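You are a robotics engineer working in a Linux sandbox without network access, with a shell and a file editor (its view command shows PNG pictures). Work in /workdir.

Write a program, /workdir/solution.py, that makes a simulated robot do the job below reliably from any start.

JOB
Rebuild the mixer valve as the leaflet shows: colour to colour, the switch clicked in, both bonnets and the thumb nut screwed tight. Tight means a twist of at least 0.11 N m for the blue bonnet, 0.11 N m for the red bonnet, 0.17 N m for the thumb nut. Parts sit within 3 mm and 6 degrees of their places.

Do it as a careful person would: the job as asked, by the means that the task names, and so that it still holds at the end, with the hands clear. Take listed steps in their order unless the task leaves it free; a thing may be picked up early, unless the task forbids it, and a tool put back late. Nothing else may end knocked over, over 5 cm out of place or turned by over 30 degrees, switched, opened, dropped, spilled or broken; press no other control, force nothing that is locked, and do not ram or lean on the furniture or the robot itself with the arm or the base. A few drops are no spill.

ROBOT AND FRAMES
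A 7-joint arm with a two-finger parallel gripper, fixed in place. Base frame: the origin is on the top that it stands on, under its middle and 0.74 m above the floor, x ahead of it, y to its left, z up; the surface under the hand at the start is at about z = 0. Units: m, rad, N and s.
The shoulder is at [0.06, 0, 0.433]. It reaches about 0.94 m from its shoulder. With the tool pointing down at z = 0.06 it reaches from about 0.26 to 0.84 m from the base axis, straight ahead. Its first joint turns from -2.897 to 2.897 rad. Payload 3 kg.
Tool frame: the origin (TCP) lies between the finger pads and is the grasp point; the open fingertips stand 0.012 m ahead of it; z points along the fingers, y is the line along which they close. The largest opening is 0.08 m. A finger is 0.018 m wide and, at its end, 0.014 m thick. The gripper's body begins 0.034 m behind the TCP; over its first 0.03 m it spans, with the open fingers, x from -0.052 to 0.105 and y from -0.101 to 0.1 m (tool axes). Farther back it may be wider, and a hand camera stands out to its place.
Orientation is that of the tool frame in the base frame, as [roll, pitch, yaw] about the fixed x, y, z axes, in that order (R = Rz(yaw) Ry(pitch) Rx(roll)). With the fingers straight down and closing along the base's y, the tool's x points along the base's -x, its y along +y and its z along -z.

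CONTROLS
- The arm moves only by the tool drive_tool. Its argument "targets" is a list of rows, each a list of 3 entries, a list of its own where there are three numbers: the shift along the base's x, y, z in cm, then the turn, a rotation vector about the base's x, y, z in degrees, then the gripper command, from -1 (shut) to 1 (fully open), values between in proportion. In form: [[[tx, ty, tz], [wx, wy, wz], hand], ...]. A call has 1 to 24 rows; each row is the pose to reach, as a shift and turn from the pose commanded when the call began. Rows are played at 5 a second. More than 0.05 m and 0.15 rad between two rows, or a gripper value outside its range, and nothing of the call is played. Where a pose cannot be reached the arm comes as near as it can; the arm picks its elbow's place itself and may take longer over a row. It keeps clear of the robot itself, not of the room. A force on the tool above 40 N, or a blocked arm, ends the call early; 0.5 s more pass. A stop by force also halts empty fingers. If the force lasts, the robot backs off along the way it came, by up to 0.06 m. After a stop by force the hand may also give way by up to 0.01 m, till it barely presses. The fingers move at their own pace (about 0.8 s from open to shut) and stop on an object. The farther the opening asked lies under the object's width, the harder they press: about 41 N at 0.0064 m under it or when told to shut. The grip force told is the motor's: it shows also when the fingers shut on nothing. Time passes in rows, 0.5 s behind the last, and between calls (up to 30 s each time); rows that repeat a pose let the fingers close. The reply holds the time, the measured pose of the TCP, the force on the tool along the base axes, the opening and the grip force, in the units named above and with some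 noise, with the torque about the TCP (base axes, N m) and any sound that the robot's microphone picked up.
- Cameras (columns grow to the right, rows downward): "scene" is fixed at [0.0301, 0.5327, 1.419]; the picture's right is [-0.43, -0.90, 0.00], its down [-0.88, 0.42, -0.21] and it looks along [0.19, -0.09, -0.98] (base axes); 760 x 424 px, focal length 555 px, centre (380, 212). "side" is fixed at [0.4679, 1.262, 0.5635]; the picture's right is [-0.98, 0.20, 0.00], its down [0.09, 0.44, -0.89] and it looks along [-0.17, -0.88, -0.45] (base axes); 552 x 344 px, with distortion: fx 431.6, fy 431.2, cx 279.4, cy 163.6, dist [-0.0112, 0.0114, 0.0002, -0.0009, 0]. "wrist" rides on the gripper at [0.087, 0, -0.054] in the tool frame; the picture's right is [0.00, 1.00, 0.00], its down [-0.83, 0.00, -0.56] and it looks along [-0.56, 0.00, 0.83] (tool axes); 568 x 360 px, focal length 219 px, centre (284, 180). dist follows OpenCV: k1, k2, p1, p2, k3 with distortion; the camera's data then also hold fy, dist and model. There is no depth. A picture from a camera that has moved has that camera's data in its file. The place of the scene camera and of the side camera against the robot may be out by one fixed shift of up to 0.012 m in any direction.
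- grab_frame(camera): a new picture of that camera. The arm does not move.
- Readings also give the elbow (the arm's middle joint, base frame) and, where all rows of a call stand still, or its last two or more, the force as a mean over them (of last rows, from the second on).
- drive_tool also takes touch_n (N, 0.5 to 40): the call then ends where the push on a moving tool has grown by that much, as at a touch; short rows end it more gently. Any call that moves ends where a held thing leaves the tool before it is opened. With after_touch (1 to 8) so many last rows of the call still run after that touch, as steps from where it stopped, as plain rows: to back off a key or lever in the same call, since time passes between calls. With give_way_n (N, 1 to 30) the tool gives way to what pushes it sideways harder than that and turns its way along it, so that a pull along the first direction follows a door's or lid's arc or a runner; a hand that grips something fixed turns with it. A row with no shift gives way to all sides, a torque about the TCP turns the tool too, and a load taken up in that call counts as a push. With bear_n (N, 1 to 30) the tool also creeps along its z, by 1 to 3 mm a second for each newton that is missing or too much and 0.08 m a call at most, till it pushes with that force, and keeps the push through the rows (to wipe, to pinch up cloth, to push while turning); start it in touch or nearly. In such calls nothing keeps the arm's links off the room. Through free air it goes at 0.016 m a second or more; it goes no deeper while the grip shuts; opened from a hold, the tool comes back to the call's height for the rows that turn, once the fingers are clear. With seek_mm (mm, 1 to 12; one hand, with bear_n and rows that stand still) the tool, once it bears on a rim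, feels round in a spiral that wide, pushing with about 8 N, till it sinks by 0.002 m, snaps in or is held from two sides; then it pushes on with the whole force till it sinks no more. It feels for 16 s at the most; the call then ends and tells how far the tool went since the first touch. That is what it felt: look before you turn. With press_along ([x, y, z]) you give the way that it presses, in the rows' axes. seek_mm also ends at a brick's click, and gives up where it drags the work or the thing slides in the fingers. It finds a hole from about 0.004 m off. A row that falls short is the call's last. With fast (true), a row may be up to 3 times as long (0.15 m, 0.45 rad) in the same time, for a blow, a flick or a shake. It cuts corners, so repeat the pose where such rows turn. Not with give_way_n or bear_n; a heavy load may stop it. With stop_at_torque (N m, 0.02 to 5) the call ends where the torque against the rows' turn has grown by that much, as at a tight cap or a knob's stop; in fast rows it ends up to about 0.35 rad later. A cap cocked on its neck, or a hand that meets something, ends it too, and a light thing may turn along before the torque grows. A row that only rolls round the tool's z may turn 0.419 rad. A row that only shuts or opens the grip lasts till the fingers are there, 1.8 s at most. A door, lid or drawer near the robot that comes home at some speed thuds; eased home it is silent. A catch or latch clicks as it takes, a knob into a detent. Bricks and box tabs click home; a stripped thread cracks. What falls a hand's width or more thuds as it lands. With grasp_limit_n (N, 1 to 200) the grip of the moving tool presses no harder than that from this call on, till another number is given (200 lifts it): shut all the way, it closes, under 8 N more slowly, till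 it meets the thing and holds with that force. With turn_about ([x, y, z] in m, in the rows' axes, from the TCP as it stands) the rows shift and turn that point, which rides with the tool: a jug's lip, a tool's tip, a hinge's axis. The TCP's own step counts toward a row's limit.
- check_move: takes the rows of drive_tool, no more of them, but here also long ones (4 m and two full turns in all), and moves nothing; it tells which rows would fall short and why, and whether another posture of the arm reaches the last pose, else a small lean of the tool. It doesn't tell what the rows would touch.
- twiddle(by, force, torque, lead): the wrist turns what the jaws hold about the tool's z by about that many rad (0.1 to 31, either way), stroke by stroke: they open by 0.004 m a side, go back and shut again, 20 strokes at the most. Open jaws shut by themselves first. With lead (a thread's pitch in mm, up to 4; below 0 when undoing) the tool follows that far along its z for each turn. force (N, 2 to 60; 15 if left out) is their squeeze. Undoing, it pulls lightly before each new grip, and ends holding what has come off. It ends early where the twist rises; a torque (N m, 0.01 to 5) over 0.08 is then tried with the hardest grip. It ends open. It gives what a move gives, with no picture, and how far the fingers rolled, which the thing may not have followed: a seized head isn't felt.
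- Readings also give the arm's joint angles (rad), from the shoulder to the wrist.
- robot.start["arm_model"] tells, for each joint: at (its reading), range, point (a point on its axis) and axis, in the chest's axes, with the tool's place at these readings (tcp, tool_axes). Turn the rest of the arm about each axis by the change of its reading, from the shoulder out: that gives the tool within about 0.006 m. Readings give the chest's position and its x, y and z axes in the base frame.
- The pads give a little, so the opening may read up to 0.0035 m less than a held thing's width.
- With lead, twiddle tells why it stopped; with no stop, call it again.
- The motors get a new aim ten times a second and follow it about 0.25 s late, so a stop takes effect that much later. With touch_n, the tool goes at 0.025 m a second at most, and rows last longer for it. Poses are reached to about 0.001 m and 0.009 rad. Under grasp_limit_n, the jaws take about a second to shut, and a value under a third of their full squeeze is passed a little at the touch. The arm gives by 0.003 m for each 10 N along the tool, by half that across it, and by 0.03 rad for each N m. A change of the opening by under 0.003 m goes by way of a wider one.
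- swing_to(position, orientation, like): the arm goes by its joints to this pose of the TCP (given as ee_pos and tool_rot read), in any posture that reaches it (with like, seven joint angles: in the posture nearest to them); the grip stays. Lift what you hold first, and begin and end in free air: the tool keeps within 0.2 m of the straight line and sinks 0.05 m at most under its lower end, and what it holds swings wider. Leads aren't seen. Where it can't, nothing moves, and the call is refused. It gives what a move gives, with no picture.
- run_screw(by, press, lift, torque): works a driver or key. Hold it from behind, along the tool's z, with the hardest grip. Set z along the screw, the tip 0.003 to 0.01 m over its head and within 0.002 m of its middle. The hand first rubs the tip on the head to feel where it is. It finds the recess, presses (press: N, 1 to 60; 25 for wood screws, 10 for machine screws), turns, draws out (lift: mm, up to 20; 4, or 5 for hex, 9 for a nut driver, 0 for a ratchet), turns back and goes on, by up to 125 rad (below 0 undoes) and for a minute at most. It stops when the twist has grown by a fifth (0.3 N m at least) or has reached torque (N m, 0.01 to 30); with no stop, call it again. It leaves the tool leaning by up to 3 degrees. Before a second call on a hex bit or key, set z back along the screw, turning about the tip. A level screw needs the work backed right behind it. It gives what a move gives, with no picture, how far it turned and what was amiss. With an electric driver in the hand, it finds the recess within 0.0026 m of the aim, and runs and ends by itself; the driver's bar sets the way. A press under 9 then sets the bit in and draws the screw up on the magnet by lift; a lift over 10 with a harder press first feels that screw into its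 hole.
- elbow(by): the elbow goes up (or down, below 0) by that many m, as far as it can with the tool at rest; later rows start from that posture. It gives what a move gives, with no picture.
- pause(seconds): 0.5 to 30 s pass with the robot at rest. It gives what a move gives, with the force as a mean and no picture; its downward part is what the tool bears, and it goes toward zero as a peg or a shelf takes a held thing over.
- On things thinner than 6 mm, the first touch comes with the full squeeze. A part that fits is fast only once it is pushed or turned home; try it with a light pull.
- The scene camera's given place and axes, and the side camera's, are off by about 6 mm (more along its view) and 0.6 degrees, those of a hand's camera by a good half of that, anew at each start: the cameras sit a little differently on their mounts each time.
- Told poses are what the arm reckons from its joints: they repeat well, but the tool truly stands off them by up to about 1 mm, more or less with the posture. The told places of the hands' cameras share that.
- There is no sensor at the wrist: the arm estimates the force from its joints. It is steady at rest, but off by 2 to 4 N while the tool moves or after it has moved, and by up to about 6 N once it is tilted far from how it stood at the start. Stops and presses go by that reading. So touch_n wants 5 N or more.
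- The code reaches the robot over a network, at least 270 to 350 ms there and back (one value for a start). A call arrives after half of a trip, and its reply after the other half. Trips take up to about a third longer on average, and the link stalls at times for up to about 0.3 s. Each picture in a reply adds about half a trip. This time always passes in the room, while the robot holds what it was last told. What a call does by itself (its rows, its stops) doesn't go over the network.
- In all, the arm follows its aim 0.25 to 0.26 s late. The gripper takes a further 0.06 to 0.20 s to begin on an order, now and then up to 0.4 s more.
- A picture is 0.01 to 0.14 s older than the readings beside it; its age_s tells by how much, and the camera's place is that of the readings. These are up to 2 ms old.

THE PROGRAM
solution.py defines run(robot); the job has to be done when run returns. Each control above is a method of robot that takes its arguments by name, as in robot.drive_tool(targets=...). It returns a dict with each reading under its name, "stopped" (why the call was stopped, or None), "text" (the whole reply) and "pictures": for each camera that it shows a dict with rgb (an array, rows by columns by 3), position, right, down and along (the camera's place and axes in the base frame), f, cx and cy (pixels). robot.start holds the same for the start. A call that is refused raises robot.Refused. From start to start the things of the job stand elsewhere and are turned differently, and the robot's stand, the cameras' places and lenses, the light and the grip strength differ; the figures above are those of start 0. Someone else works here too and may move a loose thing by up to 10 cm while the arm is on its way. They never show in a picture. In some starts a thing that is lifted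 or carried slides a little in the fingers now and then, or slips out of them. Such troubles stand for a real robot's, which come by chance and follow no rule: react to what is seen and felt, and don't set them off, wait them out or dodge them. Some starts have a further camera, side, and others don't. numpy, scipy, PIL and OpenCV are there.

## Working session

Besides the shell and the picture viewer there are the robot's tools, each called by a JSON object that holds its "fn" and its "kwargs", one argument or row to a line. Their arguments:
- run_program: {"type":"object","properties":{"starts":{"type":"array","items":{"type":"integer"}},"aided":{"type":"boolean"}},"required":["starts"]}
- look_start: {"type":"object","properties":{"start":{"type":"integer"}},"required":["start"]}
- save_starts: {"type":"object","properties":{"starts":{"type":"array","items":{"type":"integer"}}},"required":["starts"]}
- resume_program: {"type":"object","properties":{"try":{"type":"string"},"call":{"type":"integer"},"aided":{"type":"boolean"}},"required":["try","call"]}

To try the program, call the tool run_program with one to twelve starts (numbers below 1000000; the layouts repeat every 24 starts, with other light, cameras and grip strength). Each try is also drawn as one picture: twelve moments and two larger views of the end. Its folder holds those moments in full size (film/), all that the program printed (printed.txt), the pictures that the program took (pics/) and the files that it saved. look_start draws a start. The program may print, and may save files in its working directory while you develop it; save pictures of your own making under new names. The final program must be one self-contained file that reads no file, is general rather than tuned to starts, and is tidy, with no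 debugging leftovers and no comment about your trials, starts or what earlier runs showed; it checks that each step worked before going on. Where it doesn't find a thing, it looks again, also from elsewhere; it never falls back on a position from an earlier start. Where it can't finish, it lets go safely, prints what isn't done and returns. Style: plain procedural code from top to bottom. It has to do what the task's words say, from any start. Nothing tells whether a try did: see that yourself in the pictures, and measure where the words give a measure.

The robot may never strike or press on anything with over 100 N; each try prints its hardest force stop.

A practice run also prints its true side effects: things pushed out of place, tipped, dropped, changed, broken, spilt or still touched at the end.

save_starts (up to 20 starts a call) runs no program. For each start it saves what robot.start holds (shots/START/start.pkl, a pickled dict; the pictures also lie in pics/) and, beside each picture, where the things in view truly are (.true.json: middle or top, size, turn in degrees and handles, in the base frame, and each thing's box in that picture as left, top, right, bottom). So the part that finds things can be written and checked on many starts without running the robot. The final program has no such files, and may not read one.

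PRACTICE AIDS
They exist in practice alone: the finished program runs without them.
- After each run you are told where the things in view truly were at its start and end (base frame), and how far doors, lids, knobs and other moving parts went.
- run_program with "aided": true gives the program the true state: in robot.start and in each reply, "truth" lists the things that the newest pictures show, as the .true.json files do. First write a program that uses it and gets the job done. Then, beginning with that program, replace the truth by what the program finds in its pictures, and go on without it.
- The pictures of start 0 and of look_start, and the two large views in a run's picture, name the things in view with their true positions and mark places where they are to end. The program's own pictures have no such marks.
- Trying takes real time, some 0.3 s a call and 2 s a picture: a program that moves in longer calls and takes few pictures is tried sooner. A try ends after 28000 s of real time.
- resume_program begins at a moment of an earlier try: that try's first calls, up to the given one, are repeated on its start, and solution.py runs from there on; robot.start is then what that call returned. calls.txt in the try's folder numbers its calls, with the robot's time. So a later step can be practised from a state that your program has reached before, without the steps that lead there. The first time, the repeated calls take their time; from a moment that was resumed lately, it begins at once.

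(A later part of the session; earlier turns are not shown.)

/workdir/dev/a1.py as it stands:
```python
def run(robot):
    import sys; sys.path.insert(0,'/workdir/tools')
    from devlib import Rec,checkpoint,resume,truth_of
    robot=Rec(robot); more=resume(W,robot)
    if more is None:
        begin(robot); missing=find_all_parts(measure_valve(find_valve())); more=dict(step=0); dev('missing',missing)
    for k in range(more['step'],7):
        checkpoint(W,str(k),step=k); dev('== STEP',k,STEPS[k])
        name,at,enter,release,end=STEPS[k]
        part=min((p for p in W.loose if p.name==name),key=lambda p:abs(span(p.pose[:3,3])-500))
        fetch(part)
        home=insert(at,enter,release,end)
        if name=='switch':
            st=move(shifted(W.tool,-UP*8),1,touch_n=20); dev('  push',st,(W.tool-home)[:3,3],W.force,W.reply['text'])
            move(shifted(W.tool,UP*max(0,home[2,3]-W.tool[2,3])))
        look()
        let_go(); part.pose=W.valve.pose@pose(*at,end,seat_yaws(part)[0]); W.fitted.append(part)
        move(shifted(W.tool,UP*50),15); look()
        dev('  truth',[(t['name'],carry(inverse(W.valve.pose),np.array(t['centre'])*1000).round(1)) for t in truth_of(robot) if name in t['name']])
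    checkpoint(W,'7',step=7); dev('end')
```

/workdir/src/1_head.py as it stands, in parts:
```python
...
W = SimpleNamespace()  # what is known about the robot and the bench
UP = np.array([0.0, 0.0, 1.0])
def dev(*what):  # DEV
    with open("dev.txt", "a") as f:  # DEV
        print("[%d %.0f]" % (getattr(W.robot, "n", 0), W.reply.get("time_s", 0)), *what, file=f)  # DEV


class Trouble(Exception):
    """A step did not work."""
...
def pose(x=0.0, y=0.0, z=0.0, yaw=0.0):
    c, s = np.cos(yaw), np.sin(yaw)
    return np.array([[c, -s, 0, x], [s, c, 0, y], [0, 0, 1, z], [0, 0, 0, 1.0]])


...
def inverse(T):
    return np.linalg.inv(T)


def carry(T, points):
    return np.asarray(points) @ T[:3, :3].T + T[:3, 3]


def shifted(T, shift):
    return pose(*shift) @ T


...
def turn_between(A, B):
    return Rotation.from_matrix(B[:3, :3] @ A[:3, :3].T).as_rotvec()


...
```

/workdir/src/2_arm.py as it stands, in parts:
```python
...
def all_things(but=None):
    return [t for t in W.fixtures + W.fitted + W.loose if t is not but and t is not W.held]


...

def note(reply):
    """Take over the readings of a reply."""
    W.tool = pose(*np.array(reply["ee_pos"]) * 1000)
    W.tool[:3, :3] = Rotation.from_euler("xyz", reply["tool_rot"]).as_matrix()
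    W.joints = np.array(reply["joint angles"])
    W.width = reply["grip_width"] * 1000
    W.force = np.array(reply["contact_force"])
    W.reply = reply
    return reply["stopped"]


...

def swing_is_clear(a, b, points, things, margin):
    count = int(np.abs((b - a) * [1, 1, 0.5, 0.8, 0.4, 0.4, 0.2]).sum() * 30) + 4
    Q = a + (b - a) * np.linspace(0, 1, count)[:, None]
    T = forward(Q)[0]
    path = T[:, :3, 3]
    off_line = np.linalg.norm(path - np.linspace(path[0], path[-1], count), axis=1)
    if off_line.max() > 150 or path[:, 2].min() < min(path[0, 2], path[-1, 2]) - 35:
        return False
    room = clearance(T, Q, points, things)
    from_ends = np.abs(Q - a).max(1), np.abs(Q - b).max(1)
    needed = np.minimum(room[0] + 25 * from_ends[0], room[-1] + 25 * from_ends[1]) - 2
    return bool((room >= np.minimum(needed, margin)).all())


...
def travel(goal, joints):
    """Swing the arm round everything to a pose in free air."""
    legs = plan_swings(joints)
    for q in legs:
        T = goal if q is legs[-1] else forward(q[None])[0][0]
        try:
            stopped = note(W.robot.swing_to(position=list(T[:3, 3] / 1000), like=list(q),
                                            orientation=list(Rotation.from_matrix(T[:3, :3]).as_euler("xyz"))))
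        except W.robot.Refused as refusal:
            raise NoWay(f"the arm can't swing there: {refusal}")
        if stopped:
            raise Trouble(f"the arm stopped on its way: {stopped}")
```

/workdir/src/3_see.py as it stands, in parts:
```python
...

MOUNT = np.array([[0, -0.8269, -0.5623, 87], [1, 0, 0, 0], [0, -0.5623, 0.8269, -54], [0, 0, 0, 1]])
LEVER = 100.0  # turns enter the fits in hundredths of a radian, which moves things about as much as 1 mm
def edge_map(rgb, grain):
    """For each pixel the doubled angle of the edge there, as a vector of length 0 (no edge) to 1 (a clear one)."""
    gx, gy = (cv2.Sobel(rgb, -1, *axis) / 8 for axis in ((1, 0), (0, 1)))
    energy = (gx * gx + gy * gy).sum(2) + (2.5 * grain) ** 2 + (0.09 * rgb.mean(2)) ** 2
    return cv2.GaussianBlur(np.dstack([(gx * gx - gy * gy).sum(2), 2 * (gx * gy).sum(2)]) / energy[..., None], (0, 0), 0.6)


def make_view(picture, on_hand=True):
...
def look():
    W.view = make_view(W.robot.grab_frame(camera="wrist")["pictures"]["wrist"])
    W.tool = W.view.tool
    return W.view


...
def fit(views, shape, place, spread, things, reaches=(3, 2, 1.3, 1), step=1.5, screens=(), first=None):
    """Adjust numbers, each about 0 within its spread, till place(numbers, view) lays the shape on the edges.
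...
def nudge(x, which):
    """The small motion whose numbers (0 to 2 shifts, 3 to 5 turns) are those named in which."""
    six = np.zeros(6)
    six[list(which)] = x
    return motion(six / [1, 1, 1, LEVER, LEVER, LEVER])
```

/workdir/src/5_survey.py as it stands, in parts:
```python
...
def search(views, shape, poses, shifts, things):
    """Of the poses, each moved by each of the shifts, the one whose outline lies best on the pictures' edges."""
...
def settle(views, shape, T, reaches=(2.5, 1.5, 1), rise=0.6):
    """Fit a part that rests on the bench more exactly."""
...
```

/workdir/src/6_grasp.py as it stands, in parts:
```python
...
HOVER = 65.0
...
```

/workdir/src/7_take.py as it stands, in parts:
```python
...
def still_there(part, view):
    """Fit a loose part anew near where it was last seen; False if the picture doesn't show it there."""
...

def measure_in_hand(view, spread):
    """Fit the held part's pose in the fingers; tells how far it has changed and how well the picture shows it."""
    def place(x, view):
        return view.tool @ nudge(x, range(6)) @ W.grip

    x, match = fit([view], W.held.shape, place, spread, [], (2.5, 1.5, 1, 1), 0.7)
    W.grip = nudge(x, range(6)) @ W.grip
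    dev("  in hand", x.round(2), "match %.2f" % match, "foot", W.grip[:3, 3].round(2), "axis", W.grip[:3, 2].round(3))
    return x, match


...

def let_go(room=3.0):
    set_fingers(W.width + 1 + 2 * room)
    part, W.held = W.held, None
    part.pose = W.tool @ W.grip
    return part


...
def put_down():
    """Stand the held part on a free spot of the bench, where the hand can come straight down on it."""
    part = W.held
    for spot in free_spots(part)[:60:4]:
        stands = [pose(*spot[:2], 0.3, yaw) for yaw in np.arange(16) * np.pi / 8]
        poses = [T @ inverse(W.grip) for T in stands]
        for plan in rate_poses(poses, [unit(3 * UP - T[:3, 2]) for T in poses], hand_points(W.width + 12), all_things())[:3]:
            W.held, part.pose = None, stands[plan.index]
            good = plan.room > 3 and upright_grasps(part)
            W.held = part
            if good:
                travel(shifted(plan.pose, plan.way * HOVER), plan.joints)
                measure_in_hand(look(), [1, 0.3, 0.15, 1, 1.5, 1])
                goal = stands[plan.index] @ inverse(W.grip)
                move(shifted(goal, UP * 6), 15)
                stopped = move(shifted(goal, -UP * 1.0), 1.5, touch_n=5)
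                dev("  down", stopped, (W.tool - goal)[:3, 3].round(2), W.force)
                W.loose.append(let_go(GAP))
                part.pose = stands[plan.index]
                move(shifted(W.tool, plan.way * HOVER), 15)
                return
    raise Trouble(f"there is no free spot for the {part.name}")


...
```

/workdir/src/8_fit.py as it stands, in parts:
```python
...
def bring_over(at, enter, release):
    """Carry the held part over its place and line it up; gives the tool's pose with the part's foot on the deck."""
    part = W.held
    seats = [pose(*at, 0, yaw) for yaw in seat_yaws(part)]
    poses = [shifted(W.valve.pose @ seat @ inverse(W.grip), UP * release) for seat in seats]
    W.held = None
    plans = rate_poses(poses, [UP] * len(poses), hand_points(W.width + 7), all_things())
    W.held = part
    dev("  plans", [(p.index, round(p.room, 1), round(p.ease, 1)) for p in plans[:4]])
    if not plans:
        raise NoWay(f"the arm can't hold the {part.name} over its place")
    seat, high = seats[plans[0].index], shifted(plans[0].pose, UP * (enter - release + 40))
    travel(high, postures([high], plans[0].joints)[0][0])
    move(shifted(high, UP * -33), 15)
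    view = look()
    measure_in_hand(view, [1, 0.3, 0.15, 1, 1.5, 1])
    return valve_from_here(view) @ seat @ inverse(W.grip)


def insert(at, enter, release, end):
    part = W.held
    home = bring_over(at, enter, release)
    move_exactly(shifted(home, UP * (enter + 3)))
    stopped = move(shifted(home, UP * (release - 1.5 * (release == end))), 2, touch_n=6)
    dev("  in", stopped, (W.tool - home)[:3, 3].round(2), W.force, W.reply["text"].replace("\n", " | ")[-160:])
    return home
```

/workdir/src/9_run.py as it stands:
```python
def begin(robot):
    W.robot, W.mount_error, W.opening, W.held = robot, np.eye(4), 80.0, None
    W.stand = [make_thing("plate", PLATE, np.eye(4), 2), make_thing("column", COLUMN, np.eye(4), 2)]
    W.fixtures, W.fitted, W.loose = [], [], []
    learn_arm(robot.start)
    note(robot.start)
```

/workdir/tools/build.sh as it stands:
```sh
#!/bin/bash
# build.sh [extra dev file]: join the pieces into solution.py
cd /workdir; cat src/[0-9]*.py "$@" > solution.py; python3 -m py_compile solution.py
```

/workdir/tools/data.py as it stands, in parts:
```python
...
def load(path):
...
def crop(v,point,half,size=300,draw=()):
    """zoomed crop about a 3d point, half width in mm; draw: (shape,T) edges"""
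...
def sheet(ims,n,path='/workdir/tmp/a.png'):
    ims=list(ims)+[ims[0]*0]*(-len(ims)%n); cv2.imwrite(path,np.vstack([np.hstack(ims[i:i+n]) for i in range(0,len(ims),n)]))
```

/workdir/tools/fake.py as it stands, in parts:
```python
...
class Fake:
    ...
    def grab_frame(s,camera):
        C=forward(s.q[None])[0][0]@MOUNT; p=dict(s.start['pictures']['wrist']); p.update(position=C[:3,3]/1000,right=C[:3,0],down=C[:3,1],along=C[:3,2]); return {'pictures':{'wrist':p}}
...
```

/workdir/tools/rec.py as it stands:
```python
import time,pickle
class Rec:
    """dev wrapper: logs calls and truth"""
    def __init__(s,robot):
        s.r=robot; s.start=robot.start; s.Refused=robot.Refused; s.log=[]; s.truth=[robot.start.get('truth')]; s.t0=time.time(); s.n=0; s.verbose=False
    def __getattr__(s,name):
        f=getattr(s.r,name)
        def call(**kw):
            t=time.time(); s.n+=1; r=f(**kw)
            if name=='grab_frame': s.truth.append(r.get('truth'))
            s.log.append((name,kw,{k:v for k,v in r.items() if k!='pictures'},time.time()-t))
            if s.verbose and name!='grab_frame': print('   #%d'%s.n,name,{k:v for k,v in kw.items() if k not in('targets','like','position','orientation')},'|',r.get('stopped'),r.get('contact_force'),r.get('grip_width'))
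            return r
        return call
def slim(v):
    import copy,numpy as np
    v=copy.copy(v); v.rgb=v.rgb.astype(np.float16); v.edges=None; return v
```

```bash
cd /workdir; ls runs/010_start0/pics | tail -22 | tr '\n' ' '; python3 - <<'E'
import cv2,glob,numpy as np
fs=sorted(glob.glob('/workdir/runs/010_start0/pics/*wrist.png'))[-12:]
ims=[cv2.resize(cv2.imread(f)[170:360,189:379],None,fx=2,fy=2,interpolation=cv2.INTER_CUBIC) for f in fs]
cv2.imwrite('/workdir/tmp/a.png',np.vstack([np.hstack(ims[i:i+4]) for i in (0,4,8)]))
E
```

```text
058_wrist.json 058_wrist.png 062_wrist.json 062_wrist.png 071_wrist.json 071_wrist.png 076_wrist.json 076_wrist.png 079_wrist.json 079_wrist.png 085_wrist.json 085_wrist.png 093_wrist.json 093_wrist.png 096_wrist.json 096_wrist.png 101_wrist.json 101_wrist.png 107_wrist.json 107_wrist.png 109_wrist.json 109_wrist.png 
```

View /workdir/tmp/a.png

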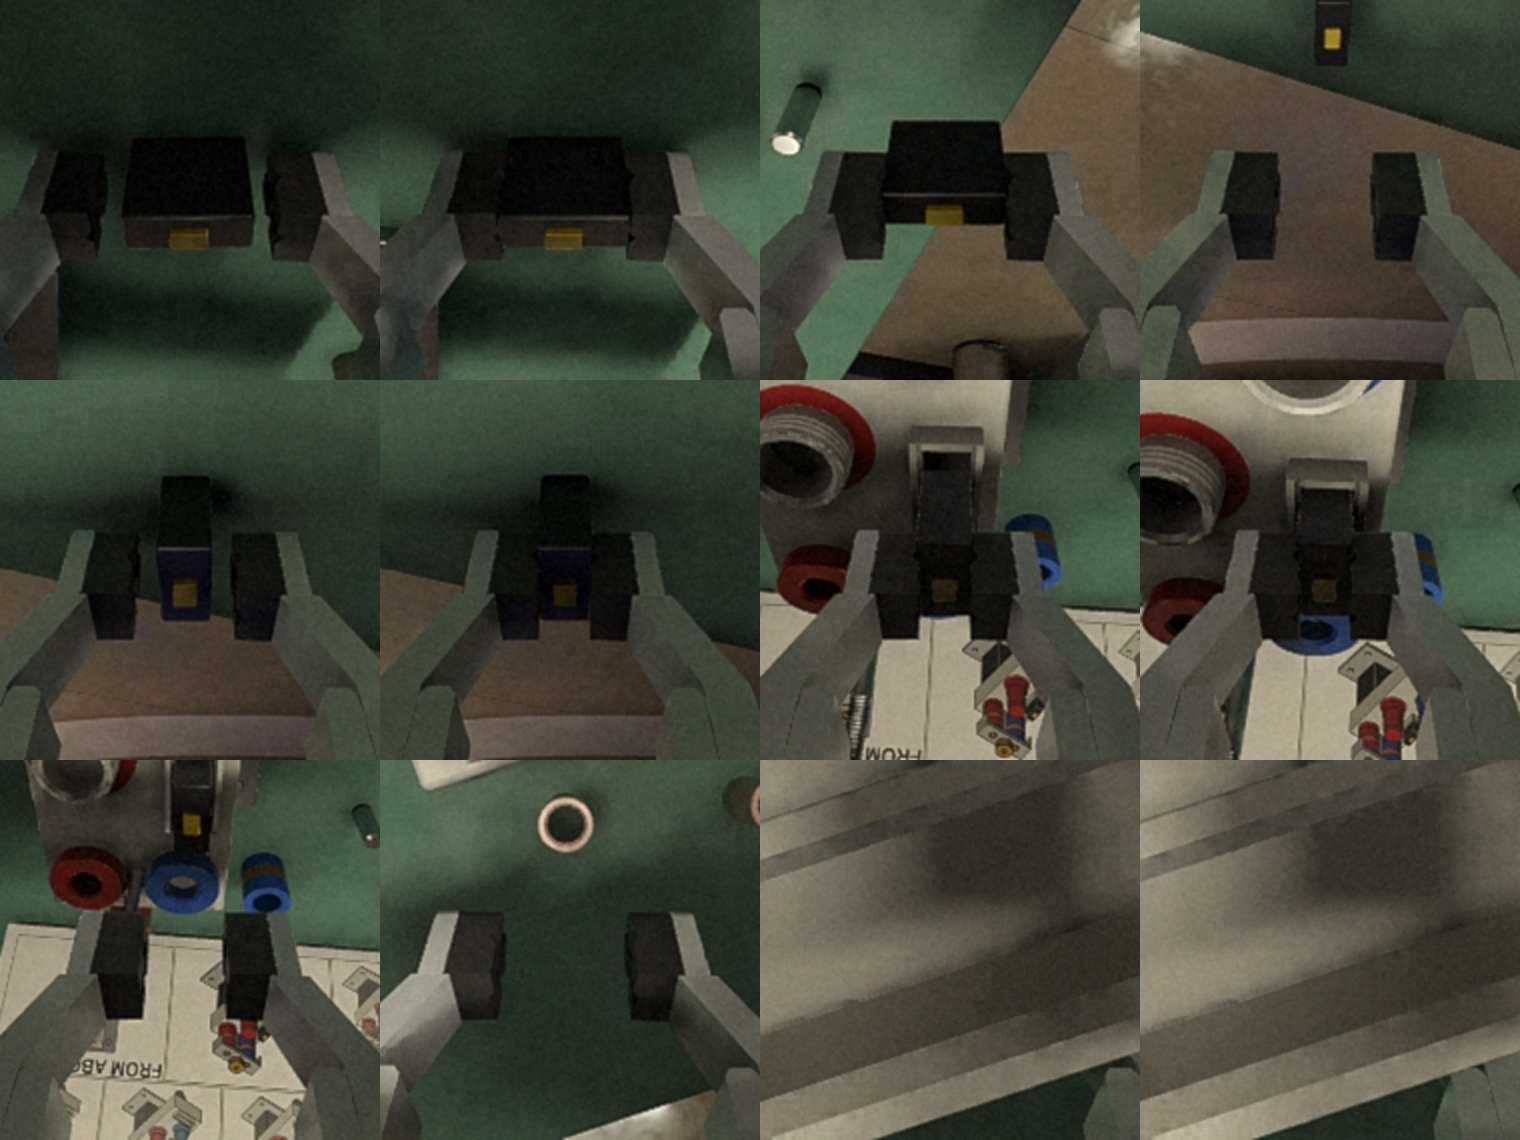

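```bash
cd /workdir; python3 - <<'E'
s=open('src/2_arm.py').read()
a=s.index('def note('); b=s.index('def swing_is_clear(')
s=s[:a]+'''def read_pose(reply):
    T = pose(*np.array(reply["ee_pos"]) * 1000)
    T[:3, :3] = Rotation.from_euler("xyz", reply["tool_rot"]).as_matrix()
    return T


def note(reply):
    """Take over the readings of a reply; tells why the call was stopped, if it was."""
    W.tool = W.aim = shifted(read_pose(reply), W.bias)
    W.joints = np.array(reply["joint angles"])
    W.width = reply["grip_width"] * 1000
    W.force = np.array(reply["contact_force"])
    W.reply = reply
    return reply["stopped"]


def move(goal, step=45.0, rest=0, **more):
    """Drive the tool straight to a pose, in rows of at most step mm; tells why it stopped short, if it did."""
    start, stopped = W.aim, None
    shift, turn = (goal - start)[:3, 3], turn_between(start, goal)
    count = min(int(max(np.linalg.norm(shift) / step, np.linalg.norm(turn) / 0.14)) + 1, 24 - rest)
    rows = [[list(shift / 10 * k), list(np.degrees(turn) * k), W.opening / 40 - 1] for k in np.arange(1, count + 1) / count]
    stopped = note(W.robot.drive_tool(targets=rows + rows[-1:] * rest, **more))
    if not stopped and "bear_n" not in more:
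        W.aim = goal
    return stopped


def set_fingers(opening):
    W.opening = float(np.clip(opening, 0, 80))
    return move(W.aim)


'''+s[b:]
s=s.replace("position=list(T[:3, 3] / 1000)","position=list((T[:3, 3] - W.bias) / 1000)")
open('src/2_arm.py','w').write(s)
s=open('src/3_see.py').read()
s=s.replace('''    W.view = make_view(W.robot.grab_frame(camera="wrist")["pictures"]["wrist"])
    W.tool = W.view.tool
''','''    """Take a picture with the hand camera, whose told place is the steadiest measure of the tool's."""
    reply = W.robot.grab_frame(camera="wrist")
    W.view = make_view(reply["pictures"]["wrist"])
    W.tool = W.aim = W.view.tool
    W.bias = 0.6 * W.bias + 0.4 * (W.tool - read_pose(reply))[:3, 3]
    W.view.read = read_pose(reply)  # DEV
    if hasattr(W.robot, "saw"):  # DEV
        W.robot.saw(W, reply)  # DEV
''')
s=s.replace("[[0, -0.8269, -0.5623, 87], [1, 0, 0, 0], [0, -0.5623, 0.8269, -54]","[[0, -0.8269, -0.5623, 86.6], [1, 0, 0, 0], [0, -0.5623, 0.8269, -53.6]")
open('src/3_see.py','w').write(s)
s=open('src/9_run.py').read()
s=s.replace("W.robot, W.mount_error, W.opening, W.held = robot, np.eye(4), 80.0, None","W.robot, W.mount_error, W.bias, W.opening, W.held = robot, np.eye(4), np.zeros(3), 80.0, None")
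open('src/9_run.py','w').write(s)

s=open('src/7_take.py').read()
a=s.index('def measure_in_hand('); b=s.index('def let_go(')
s=s[:a]+'''def measure_in_hand(view, spread, slide=0.0):
    """Fit the held part's pose in the fingers, where it may have slid down by so many mm; tells how well the picture shows it."""
    def place(x, view):
        return view.tool @ nudge(x, range(6)) @ W.grip

    before, things = W.grip, all_things()
    if slide:
        _, T = search([view], W.held.shape, [view.tool @ W.grip], -UP * np.arange(-1, slide, 0.5)[:, None], things)
        W.grip = inverse(view.tool) @ T
    free, _ = fit([view], W.held.shape, place, [5, 2, 5, 8, 8, 8], things, (2.5, 1.5, 1, 1), 0.7)  # DEV
    free = nudge(free, range(6)) @ W.grip  # DEV
    x, match = fit([view], W.held.shape, place, spread, things, (2.5, 1.5, 1, 1), 0.7)
    W.grip = nudge(x, range(6)) @ W.grip
    dev("  in hand", (W.grip - before)[:3, 3], "match %.2f" % match, "foot", W.grip[:3, 3], "axis", W.grip[:2, 2] * 100, "| free", free[:3, 3], free[:2, 2] * 100)
    return match


def take(part, plan):
    """Grasp a loose part as planned and lift it."""
    grip = inverse(part.pose) @ plan.pose
    set_fingers(plan.opening)
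    travel(shifted(plan.pose, plan.way * HOVER), plan.joints)
    above = look()
    if not still_there(part, above):
        raise Trouble(f"the {part.name} is no longer where it was")
    goal = part.pose @ grip
    if move(shifted(goal, plan.way * 25), 15) or move(goal, 5, touch_n=10):
        raise Trouble(f"the fingers met something beside the {part.name}")
    part.pose, match = settle([above, look()], part.shape, part.pose, (1.5, 1, 1), 1.0)
    dev("  between", (inverse(W.tool) @ part.pose @ grip)[:3, 3].round(2), "z %.2f match %.2f" % (part.pose[2, 3], match))
    set_fingers(0)
    dev("  shut", W.width, W.reply["grip_force"], W.force)
    if abs(W.width + 1 - plan.width) > 3:
        raise Trouble(f"the fingers did not close on the {part.name}")
    view = look()
    W.held, W.grip = part, inverse(view.tool) @ part.pose
    W.grip[1, 3] -= carry(W.grip, [0, 0, 15])[1]
    W.loose = [other for other in W.loose if other is not part]
    measure_in_hand(view, [1, 1, 0.15, 1.5, 1.5, 2])
    if move(shifted(W.tool, plan.way * HOVER), 15):
        raise Trouble(f"the {part.name} slipped")


'''+s[b:]
s=s.replace("measure_in_hand(look(), [1, 0.3, 0.15, 1, 1.5, 1])","measure_in_hand(look(), [0.3, 0.3, 1.5, 1, 1.5, 1], 14)")
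s=s.replace("1.5, touch_n=5)","1.5, touch_n=10)")
open('src/7_take.py','w').write(s)
s=open('src/8_fit.py').read()
s=s.replace("measure_in_hand(view, [1, 0.3, 0.15, 1, 1.5, 1])","measure_in_hand(view, [0.3, 0.3, 1.5, 1, 1.5, 1], 14)")
s=s.replace("UP * (enter - release + 40)","UP * (enter - release + 45)").replace("UP * -33","UP * -30")
a=s.index('def insert(')
s=s[:a]+'''def heard():
    return W.reply["text"].partition("heard:")[2].strip()


def insert(at, enter, release, end):
    home = bring_over(at, enter, release)
    move(shifted(home, UP * (enter + 3)), 6)
    stopped = move(shifted(home, UP * (enter - 3)), 1.5)
    dev("  enter", stopped, (W.tool - home)[:3, 3] - UP * enter, W.force, heard())
    if (W.tool - home)[2, 3] > enter - 1.5:
        stopped = move(W.aim, rest=3, bear_n=8, seek_mm=3)
        dev("  seek", stopped, (W.tool - home)[:3, 3], W.force, W.reply["text"].split("chest axes")[1].split("\\n")[1:])
        home[:2, 3] = W.tool[:2, 3]
    stopped = move(shifted(home, UP * (release - 2.5 * (release == end))), 2, touch_n=12)
    dev("  in", bool(stopped), (W.tool - home)[:3, 3], W.force, heard())
    return home


'''
open('src/8_fit.py','w').write(s)
s=open('tools/rec.py').read()
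s=s.replace("    def __getattr__(s,name):",'''    def saw(s,W,reply):
        import numpy as np,os
        os.makedirs('views',exist_ok=True); v=slim(W.view); v.rgb=np.asarray(reply['pictures']['wrist']['rgb'],np.uint8); v.truth=reply.get('truth')
        v.held=W.held and W.held.name; v.grip=getattr(W,'grip',None); v.mount=W.mount_error
        pickle.dump(v,open('views/%03d.pkl'%s.n,'wb'))
    def __getattr__(s,name):''')
open('tools/rec.py','w').write(s)
E
rm tmp/resume.txt; tools/build.sh dev/a1.py; df -h /workdir | tail -1
```

```text
/dev/vda        252G  2.3G   79G   3% /
```

{"fn": "run_program", "kwargs": {
  "starts": [0],
  "aided": true
}}

```text
start 0: the program crashed; ended at 4 s after 2 calls; force stops 0; side effects: none; picture: runs/014_start0/film.png
truly, at the start (base frame, m): ceramic sleeve middle [0.301, 0.427, 0.015], turned -117.0 degrees; white piston middle [0.533, 0.554, 0.009], turned -100.0 degrees; flow spring middle [0.543, 0.612, 0.009], turned -104.0 degrees; steel core middle [0.519, 0.367, 0.015], turned -145.0 degrees; brass tube middle [0.625, 0.456, 0.019], turned -106.0 degrees; blue coil middle [0.519, 0.29, 0.016], turned -161.0 degrees; ceramic sleeve middle [0.238, 0.389, 0.015], turned -104.0 degrees; white piston middle [0.165, 0.292, 0.009], turned -166.0 degrees; steel core middle [0.193, 0.382, 0.015], turned -135.0 degrees; brass tube middle [0.153, 0.21, 0.019], turned -132.0 degrees; red coil middle [0.478, 0.203, 0.016], turned -158.0 degrees; steel yoke middle [0.629, 0.377, 0.009], turned -145.0 degrees; cola tile middle [0.284, 0.05, 0.014], turned -133.0 degrees; blue bonnet middle [0.434, 0.453, 0.02], turned -151.0 degrees; red bonnet middle [0.298, 0.201, 0.02], turned -102.0 degrees;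 thumb nut middle [0.588, 0.649, 0.007], turned -164.0 degrees
truly, at the end (base frame, m): ceramic sleeve middle [0.301, 0.427, 0.015], turned -117.0 degrees; white piston middle [0.533, 0.554, 0.009], turned -100.0 degrees; flow spring middle [0.543, 0.612, 0.009], turned -104.0 degrees; steel core middle [0.519, 0.367, 0.015], turned -145.0 degrees; brass tube middle [0.625, 0.456, 0.019], turned -106.0 degrees; blue coil middle [0.519, 0.29, 0.016], turned -161.0 degrees; ceramic sleeve middle [0.238, 0.389, 0.015], turned -104.0 degrees; white piston middle [0.165, 0.292, 0.009], turned -166.0 degrees; steel core middle [0.193, 0.382, 0.015], turned -135.0 degrees; brass tube middle [0.153, 0.21, 0.019], turned -132.0 degrees; red coil middle [0.478, 0.203, 0.016], turned -158.0 degrees; steel yoke middle [0.629, 0.377, 0.009], turned -145.0 degrees; cola tile middle [0.284, 0.05, 0.014], turned -133.0 degrees; blue bonnet middle [0.434, 0.453, 0.02], turned -151.0 degrees; red bonnet middle [0.298, 0.201, 0.02], turned -102.0 degrees; thumb nut middle [0.588, 0.649, 0.007], turned -164.0 degrees
Traceback (most recent call last):
  File "solution.py", line 1253, in run
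    begin(robot); missing=find_all_parts(measure_valve(find_valve())); more=dict(step=0); dev('missing',missing)
                                         ~~~~~~~~~~~~~^^^^^^^^^^^^^^
  File "solution.py", line 740, in measure_valve
    views = [look_from([aim(middle, facing + turn, 0.1, 330, (0, -0.45)) for turn in (0, 0.5, -0.5, 1, -1)])]
             ~~~~~~~~~^^^^^^^^^^^^^^^^^^^^^^^^^^^^^^^^^^^^^^^^^^^^^^^^^^^^^^^^^^^^^^^^^^^^^^^^^^^^^^^^^^^^^^
  File "solution.py", line 702, in look_from
    return look()
  File "solution.py", line 494, in look
    W.bias = 0.6 * W.bias + 0.4 * (W.tool - read_pose(reply))[:3, 3]
                                            ~~~~~~~~~^^^^^^^
  File "solution.py", line 377, in read_pose
    T = pose(*np.array(reply["ee_pos"]) * 1000)
                       ~~~~~^^^^^^^^^^
KeyError: 'ee_pos'
```

```bash
cd /workdir; cat $(ls -d runs/* | tail -1)/dev.txt
```

```text
cat: runs/014_start0/dev.txt: No such file or directory
```

```bash
cd /workdir; sed -i 's/read_pose(reply))\[:3, 3\]$/read_pose(W.reply))[:3, 3]/; s/W.view.read = read_pose(reply)/W.view.read = read_pose(W.reply)/' src/3_see.py; tools/build.sh dev/a1.py; grep -n "read_pose" solution.py
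```

```text
376:def read_pose(reply):
384:    W.tool = W.aim = shifted(read_pose(reply), W.bias)
494:    W.bias = 0.6 * W.bias + 0.4 * (W.tool - read_pose(W.reply))[:3, 3]
495:    W.view.read = read_pose(W.reply)  # DEV
```

{"fn": "run_program", "kwargs": {
  "starts": [0],
  "aided": true
}}

```text
start 0: the program ran to its end; ended at 382 s after 233 calls; force stops 0; side effects: none; picture: runs/015_start0/film.png
truly, at the start (base frame, m): ceramic sleeve middle [0.301, 0.427, 0.015], turned -117.0 degrees; white piston middle [0.533, 0.554, 0.009], turned -100.0 degrees; flow spring middle [0.543, 0.612, 0.009], turned -104.0 degrees; steel core middle [0.519, 0.367, 0.015], turned -145.0 degrees; brass tube middle [0.625, 0.456, 0.019], turned -106.0 degrees; blue coil middle [0.519, 0.29, 0.016], turned -161.0 degrees; ceramic sleeve middle [0.238, 0.389, 0.015], turned -104.0 degrees; white piston middle [0.165, 0.292, 0.009], turned -166.0 degrees; steel core middle [0.193, 0.382, 0.015], turned -135.0 degrees; brass tube middle [0.153, 0.21, 0.019], turned -132.0 degrees; red coil middle [0.478, 0.203, 0.016], turned -158.0 degrees; steel yoke middle [0.629, 0.377, 0.009], turned -145.0 degrees; cola tile middle [0.284, 0.05, 0.014], turned -133.0 degrees; blue bonnet middle [0.434, 0.453, 0.02], turned -151.0 degrees; red bonnet middle [0.298, 0.201, 0.02], turned -102.0 degrees; thumb nut middle [0.588, 0.649, 0.007], turned -164.0 degrees
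truly, at the end (base frame, m): ceramic sleeve middle [0.356, 0.327, 0.105], turned -165.0 degrees; white piston middle [0.351, 0.382, 0.099], turned -145.0 degrees; flow spring middle [0.347, 0.379, 0.125], turned -80.0 degrees; steel core middle [0.519, 0.367, 0.015], turned -145.0 degrees; brass tube middle [0.625, 0.456, 0.019], turned -106.0 degrees; blue coil middle [0.519, 0.29, 0.016], turned -161.0 degrees; ceramic sleeve middle [0.35, 0.382, 0.105], turned -119.0 degrees; white piston middle [0.355, 0.327, 0.099], turned 177.0 degrees; flow spring middle [0.355, 0.328, 0.117], turned 155.0 degrees; steel core middle [0.193, 0.382, 0.015], turned -135.0 degrees; brass tube middle [0.153, 0.21, 0.019], turned -132.0 degrees; red coil middle [0.478, 0.203, 0.016], turned -158.0 degrees; steel yoke middle [0.629, 0.377, 0.009], turned -145.0 degrees; cola tile middle [0.284, 0.05, 0.014], turned -133.0 degrees; blue bonnet middle [0.434, 0.453, 0.02], turned -151.0 degrees; red bonnet middle [0.298, 0.201, 0.02], turned -102.0 degrees
```

```bash
cd /workdir; cat $(ls -d runs/* | tail -1)/dev.txt
```

```text
[14 23] valve [409.22 297.9   90.23] -134.88 [ 0.42 -1.27 -2.1   0.32  0.11 -0.11] [ 1.42 -0.66 -2.88  0.56 -0.29 -0.74] 0.676164896904995
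[34 55] survey 17 [] (7.5, 'tube')
[34 55] missing []
[34 55] == STEP 0 ('switch', (-22.0, -48.0), 6.5, 0, 0)
[34 55] restage switch [(9.8, 9.2, array([ 0.91,  0.45,  0.  ,  2.75,  0.03, -0.06, -0.09]), array([-0., -0., -1.]))]
[37 89]   there switch [-0.    0.34 -0.2 ] match 0.72 doubt 9.0
[40 93]   between [-0.84 -0.4   1.41] z -1.25 match 0.67
[41 95]   shut 27.2 40.5 [ 0.2 -1.3 -0.8]
[42 95]   in hand [-0.84  0.15 -0.02] match 0.69 foot [-3.07  0.24 21.96] axis [ 2.81 -0.29] | free [-3.72  0.14 22.47] [2.72 0.12]
[45 100]   in hand [-0.29  0.03  0.03] match 0.69 foot [-3.37  0.27 21.99] axis [ 3.41 -0.15] | free [-4.02  0.18 22.59] [2.54 0.17]
[47 104]   down None [-0.11  0.26 -0.43] [ 1.3 -1.2 -0.3]
[52 112]   there switch [-1.31 -2.58 -0.05] match 0.64 doubt 18.7
[55 116]   between [-0.71  0.13  0.62] z -0.47 match 0.61
[56 118]   shut 11.1 41.0 [ 0.3 -0.7  0. ]
[57 118]   in hand [-0.11 -0.13  0.08] match 0.48 foot [-0.79 -0.17 24.04] axis [-0.06 -0.96] | free [-1.8  -0.03 25.14] [-1.17 -1.65]
[58 120]   plans [(0, 3.4, 3.6), (1, 2.9, 2.3)]
[62 128]   in hand [0.06 0.22 0.48] match 0.46 foot [-0.73  0.05 24.52] axis [-1.06 -1.23] | free [-1.6  -0.05 25.1 ] [-0.86 -0.61]
[62 128]   valve [ 0.01  0.25  0.14 -0.15] match 0.63
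[64 131]   enter None [ 0.29  0.36 -2.72] [ 2.5 -3.1  0.5] 
[65 133]   in False [ 0.39 -0.04 -1.22] [ 1.1 -6.3  2.8] snap
[66 135]   push stopped in row 7: the force on the tool changed by as much as was asked; the commanded pose now lies on the row's line, as far along as the tool got [-0.01  0.26 -1.12] [ 0.3 -1.1  0.3] time_s: 135.4
ee_pos: [0.3904, 0.3492, 0.114]
tool_rot: [-3.129, 0.011, 2.372]
contact_force: [0.3, -1.1, 0.3]
ft_torque: [0.09, -0.17, 0.13]
grip_width: 0.0111
grip_force: 41.2
joint angles: [0.84, 0.487, -0.023, 2.407, 0.0, 0.262, 1.59]
elbow: [0.2091, 0.163, 0.6739]
joints allow a turn about the tool's z of: [1.222, -6.109]
chest position: [0.0001, -0.0, 0.433]
chest axes: [[1.0, 0.0, 0.0], [0.0, 1.0, 0.0], [0.0, 0.0, 1.0]]
heard: pop
stopped in row 7: the force on the tool changed by as much as was asked; the commanded pose now lies on the row's line, as far along as the tool got
[71 140]   truth []
[71 140] == STEP 1 ('sleeve', (17.0, -58.0), 10.6, 0, 0)
[71 140] restage sleeve [(8.5, 8.1, array([ 1.25,  0.65, -0.05,  2.12, -0.7 ,  0.79, -0.49]), array([ 0.36, -0.41, -0.84]))]
[75 154]   there sleeve [-0.51 -0.67 -0.07] match 0.63 doubt 2.0
[78 158]   between [-0.56 -0.33  0.18] z -1.71 match 0.64
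[79 160]   shut 18.1 41.3 [ 0.8 -1.4  1.4]
[80 160]   in hand [0. 0. 0.] match 0.00 foot [-12.5   -0.    24.82] axis [54.81  0.03] | free [-12.5   -0.    24.82] [54.81  0.03]
[83 164]   in hand [ 0.02  0.26 -0.27] match 0.61 foot [-12.48   0.25  24.54] axis [55.09 -0.26] | free [-12.1    0.33  24.18] [55.28 -0.37]
[85 168]   down None [-0.1  -0.16 -0.92] [ 1.7 -1.2 -0.6]
[90 174]   there sleeve [-0.73 -0.38 -0.15] match 0.66 doubt 1.9
[93 178]   between [-0.76 -0.11  0.88] z -0.82 match 0.64
[94 180]   shut 17.9 41.8 [ 0.3 -1.2 -0.2]
[95 180]   in hand [-0.6   0.19  0.04] match 0.61 foot [-1.19  0.12 29.04] axis [0.77 0.83] | free [-1.61  0.16 29.38] [0.63 0.69]
[96 182]   plans [(3, 6.4, 9.2), (2, 6.4, 9.0), (8, 6.4, 8.5), (9, 6.4, 8.2)]
[100 188]   in hand [-0.15 -0.03  0.12] match 0.64 foot [-1.35  0.09 29.16] axis [0.6  0.98] | free [-1.59  0.07 29.37] [0.28 1.22]
[100 188]   valve [-0.36 -0.46 -0.25  0.21] match 0.56
[102 192]   enter None [ 0.09  0.74 -2.76] [ 0.7 -1.3 -0.4] 
[103 194]   in False [ 0.19  0.34 -0.86] [ 0.5 -2.4  1.6] 
[107 198]   truth [('ceramic sleeve', array([ 17.6, -59. ,  14.8])), ('ceramic sleeve', array([  56.3, -185.6,  -75.2]))]
[107 198] == STEP 2 ('sleeve', (-17.0, -100.1), 10.6, 0, 0)
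[107 198] restage sleeve [(8.5, 10.2, array([ 1.12,  0.49, -0.  ,  2.58, -0.14,  0.03,  0.79]), array([ 0.02,  0.03, -1.  ]))]
[111 207]   there sleeve [ 0.32  0.54 -0.1 ] match 0.65 doubt 8.4
[114 211]   between [-0.35  0.13  0.18] z -0.94 match 0.65
[115 213]   shut 17.9 41.1 [ 0.2 -0.9  0.7]
[116 213]   in hand [-0.63  0.17 -0.03] match 0.59 foot [-2.58  0.02 26.78] axis [-1.99  0.82] | free [-2.65  0.02 26.8 ] [-1.79  0.8 ]
[119 217]   in hand [-0.26  0.    0.11] match 0.67 foot [-2.84  0.02 26.89] axis [-1.62  0.85] | free [-2.98  0.02 26.99] [-1.73  0.78]
[121 221]   down None [ 0.67 -0.08 -0.93] [ 0.3 -1.  -1.8]
[126 227]   there sleeve [-1.47 -1.11 -0.13] match 0.66 doubt 7.1
[129 231]   between [-1.09 -0.05  0.88] z -0.71 match 0.67
[130 233]   shut 18.2 41.2 [ 0.6 -0.3  0.5]
[131 233]   in hand [-0.75  0.09  0.08] match 0.64 foot [-1.69  0.03 28.96] axis [1.5  0.59] | free [-2.09  0.   29.25] [1.52 0.76]
[132 235]   plans [(4, 6.3, 9.1), (3, 6.3, 9.1), (6, 6.3, 8.8), (7, 6.3, 8.6)]
[135 240]   in hand [-0.25  0.08  0.12] match 0.67 foot [-1.93  0.11 29.08] axis [1.76 0.44] | free [-2.17  0.11 29.29] [1.48 0.42]
[135 240]   valve [-0.3  -0.34  0.31  0.03] match 0.63
[137 244]   enter None [ 0.88 -0.3  -3.32] [ 0.  -1.1 -1.1] 
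[138 246]   in False [ 0.78 -0.3  -1.12] [ 0.1 -1.2  2.8] 
[142 249]   truth [('ceramic sleeve', array([ 17.6, -59. ,  14.8])), ('ceramic sleeve', array([ -17.1, -100.6,   14.8]))]
[142 249] == STEP 3 ('piston', (17.0, -58.0), 30, 22.5, 0)
[145 254]   there piston [ 0.08  0.3  -0.01] match 0.67 doubt 4.2
[148 258]   between [ 0.57  0.23 -0.26] z -0.91 match 0.61
[149 260]   shut 10.6 41.4 [ 0.6 -1.8  0.1]
[150 260]   in hand [-0.54  0.36 -0.  ] match 0.44 foot [-0.    0.32 20.65] axis [1.36 0.17] | free [-4.34  0.2  22.9 ] [6.63 0.14]
[151 262]   plans [(4, 1.1, -4.8), (3, 1.1, -4.8), (5, 1.1, -4.9), (2, 1.1, -5.0)]
[154 266]   in hand [ 0.2  -0.02 -1.65] match 0.62 foot [ 0.2  0.3 19. ] axis [ 0.59 -0.03] | free [-4.06  0.33 23.47] [-8.22 -0.8 ]
[154 266]   valve [-0.43 -0.12 -0.26  0.2 ] match 0.58
[156 270]   enter None [ 0.05 -0.15 -2.22] [-0.2 -0.6  0.7] 
[157 272]   in False [-0.05 -0.05 23.68] [ 1.1 -0.8  0.8] 
[161 275]   truth [('white piston', array([-268.8,  -93. ,  -81.2])), ('white piston', array([ 17.6, -59. ,   8.8]))]
[161 275] == STEP 4 ('piston', (-17.0, -100.1), 30, 22.5, 0)
[164 280]   there piston [ 1.03 -0.56 -0.04] match 0.75 doubt 2.2
[167 284]   between [-0.43  0.11 -0.12] z -0.76 match 0.61
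[168 286]   shut 10.5 41.0 [ 0.5 -1.3  0.5]
[169 286]   in hand [-0.68 -0.36 -0.02] match 0.27 foot [-1.21 -0.35 20.85] axis [ 1.18 -0.01] | free [-5.11  0.47 22.89] [ 6.94 -0.7 ]
[170 288]   plans [(3, 1.3, -4.2), (4, 1.3, -4.2), (5, 1.3, -4.2), (6, 1.3, -4.2)]
[173 293]   in hand [-0.05  0.5  -1.29] match 0.56 foot [-1.26  0.15 19.56] axis [ 1.34 -0.45] | free [-6.23  0.15 24.53] [-7.17  1.41]
[173 293]   valve [-0.03 -0.12 -0.34  0.01] match 0.63
[175 297]   enter None [-0.09 -0.5  -2.62] [-0.3 -0.6  0.2] 
[176 298]   in False [ 0.11 -0.4  23.18] [ 0.1 -0.8  0.8] 
[180 302]   truth [('white piston', array([ -18.5, -100.6,    8.8])), ('white piston', array([ 17.6, -59. ,   8.8]))]
[180 302] == STEP 5 ('spring', (17.0, -58.0), 30, 21.5, 18)
[180 302] restage spring [(8.0, 7.5, array([ 1.6 ,  0.4 , -0.02,  2.74, -0.05,  0.38, -3.16]), array([ 0.03, -0.37, -0.93]))]
[183 311]   there spring [ 0.25  0.57 -0.05] match 0.53 doubt 11.0
[186 315]   between [-1.09  0.24  0.51] z -0.94 match 0.49
[187 317]   shut 10.8 41.2 [ 0.8 -1.7  1.5]
[188 317]   in hand [ 0.34 -0.3  -0.03] match 0.32 foot [ 5.46 -0.28 18.59] axis [-37.99  -0.5 ] | free [-0.91  0.47 22.83] [-37.71  -2.82]
[191 321]   in hand [-0.34 -0.29 -0.41] match 0.53 foot [ 5.11 -0.57 18.18] axis [-37.58  -0.07] | free [ 2.75  0.57 19.73] [-36.68  -1.75]
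[193 325]   down None [ 0.09  0.02 -1.02] [-0.2 -1.5  1.4]
[198 331]   there spring [0.07 0.74 0.  ] match 0.76 doubt 1.0
[201 336]   between [-0.    0.59  0.85] z 0.13 match 0.62
[202 337]   shut 10.6 40.9 [ 0.5 -0.9  0.9]
[203 337]   in hand [-0.1  -0.01  0.04] match 0.48 foot [-0.1   0.06 23.  ] axis [ 0.39 -0.16] | free [-2.2   0.04 24.45] [ 0.71 -0.22]
[204 340]   plans [(3, 2.5, 0.7), (2, 2.5, 0.7), (1, 2.5, 0.5), (0, 2.5, 0.3)]
[207 344]   in hand [ 0.07 -0.25 13.78] match 0.41 foot [-0.04 -0.19 36.78] axis [0.12 0.24] | free [-0.52 -0.34 38.04] [-5.36  1.02]
[207 344]   valve [-0.04  0.29  0.37 -0.18] match 0.57
[209 348]   enter None [-0.07  0.01 -3.65] [ 0.  -1.3  1.1] 
[210 349]   in False [ 0.03  0.11 20.95] [-0.2 -0.2 -0.5] 
[214 353]   truth [('flow spring', array([-317. , -126.8,  -81.2])), ('flow spring', array([ 16.9, -59.7,  26.8]))]
[214 353] == STEP 6 ('spring', (-17.0, -100.1), 30, 21.5, 18)
[217 360]   there spring [-0.5   0.39 -0.01] match 0.60 doubt 12.6
[220 363]   between [-0.39 -0.73  1.06] z -0.89 match 0.56
[221 365]   shut 10.9 40.8 [-0.1  0.3  0.4]
[222 365]   in hand [-0.04  0.04 -0.01] match 0.57 foot [-0.37  0.05 23.04] axis [-0.25 -0.38] | free [ 0.39  0.35 22.45] [ 0.28 -3.56]
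[223 368]   plans [(5, 2.5, 0.4), (4, 2.5, 0.4), (3, 2.5, 0.4), (2, 2.5, 0.4)]
[226 373]   in hand [-0.02  0.3  12.89] match 0.49 foot [-0.38  0.36 35.93] axis [-0.24 -0.77] | free [-1.77  0.59 37.34] [-0.25 -3.24]
[226 373]   valve [-0.19  0.12  0.08 -0.33] match 0.58
[228 376]   enter None [ 0.16 -0.69 -3.54] [0.1 0.5 0. ] 
[229 378]   in False [ 0.36 -0.29 21.56] [-1.7  0.  -0.1] 
[233 382]   truth [('flow spring', array([ -13.6, -101.3,   34.8])), ('flow spring', array([ 16.9, -59.7,  26.8]))]
[233 382] end
```

```bash
cd /workdir; cat >> tools/data.py <<'E'
def view(run,n):
    v=pickle.load(open(glob.glob('/workdir/runs/%s*/views/%03d.pkl'%(run,n))[0],'rb')); W.mount_error=v.mount
    v.raw=v.rgb; v.rgb=cv2.GaussianBlur(v.rgb.astype(np.float32),(0,0),0.5); v.edges=edge_map(v.rgb,v.grain); return v
def state(run,tag):
    vars(W).update(pickle.load(open(glob.glob('/workdir/runs/%s*/ck_%s.pkl'%(run,tag))[0],'rb')))
def tip(v,size=300,half=32,draw=()):
    return crop(v,carry(v.tool,[0,0,18]),half,size,draw)
E
cat > tmp/t17.py <<'E'
import sys; sys.path.insert(0,'/workdir/tools')
from data import *
state('015','7'); ims=[]
for n in (62,68,71,100,104,150,154,203,207,222,226,233):
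    v=view('015',n); ims.append(tip(v))
sheet(ims,4)
E
ls runs/015_start0/views | tr '\n' ' ' | tail -c 400; python3 tmp/t17.py
```

```text
068.pkl 071.pkl 075.pkl 078.pkl 080.pkl 083.pkl 090.pkl 093.pkl 095.pkl 100.pkl 104.pkl 107.pkl 111.pkl 114.pkl 116.pkl 119.pkl 126.pkl 129.pkl 131.pkl 135.pkl 139.pkl 142.pkl 145.pkl 148.pkl 150.pkl 154.pkl 158.pkl 161.pkl 164.pkl 167.pkl 169.pkl 173.pkl 177.pkl 180.pkl 183.pkl 186.pkl 188.pkl 191.pkl 198.pkl 201.pkl 203.pkl 207.pkl 211.pkl 214.pkl 217.pkl 220.pkl 222.pkl 226.pkl 230.pkl 233.pkl 
```

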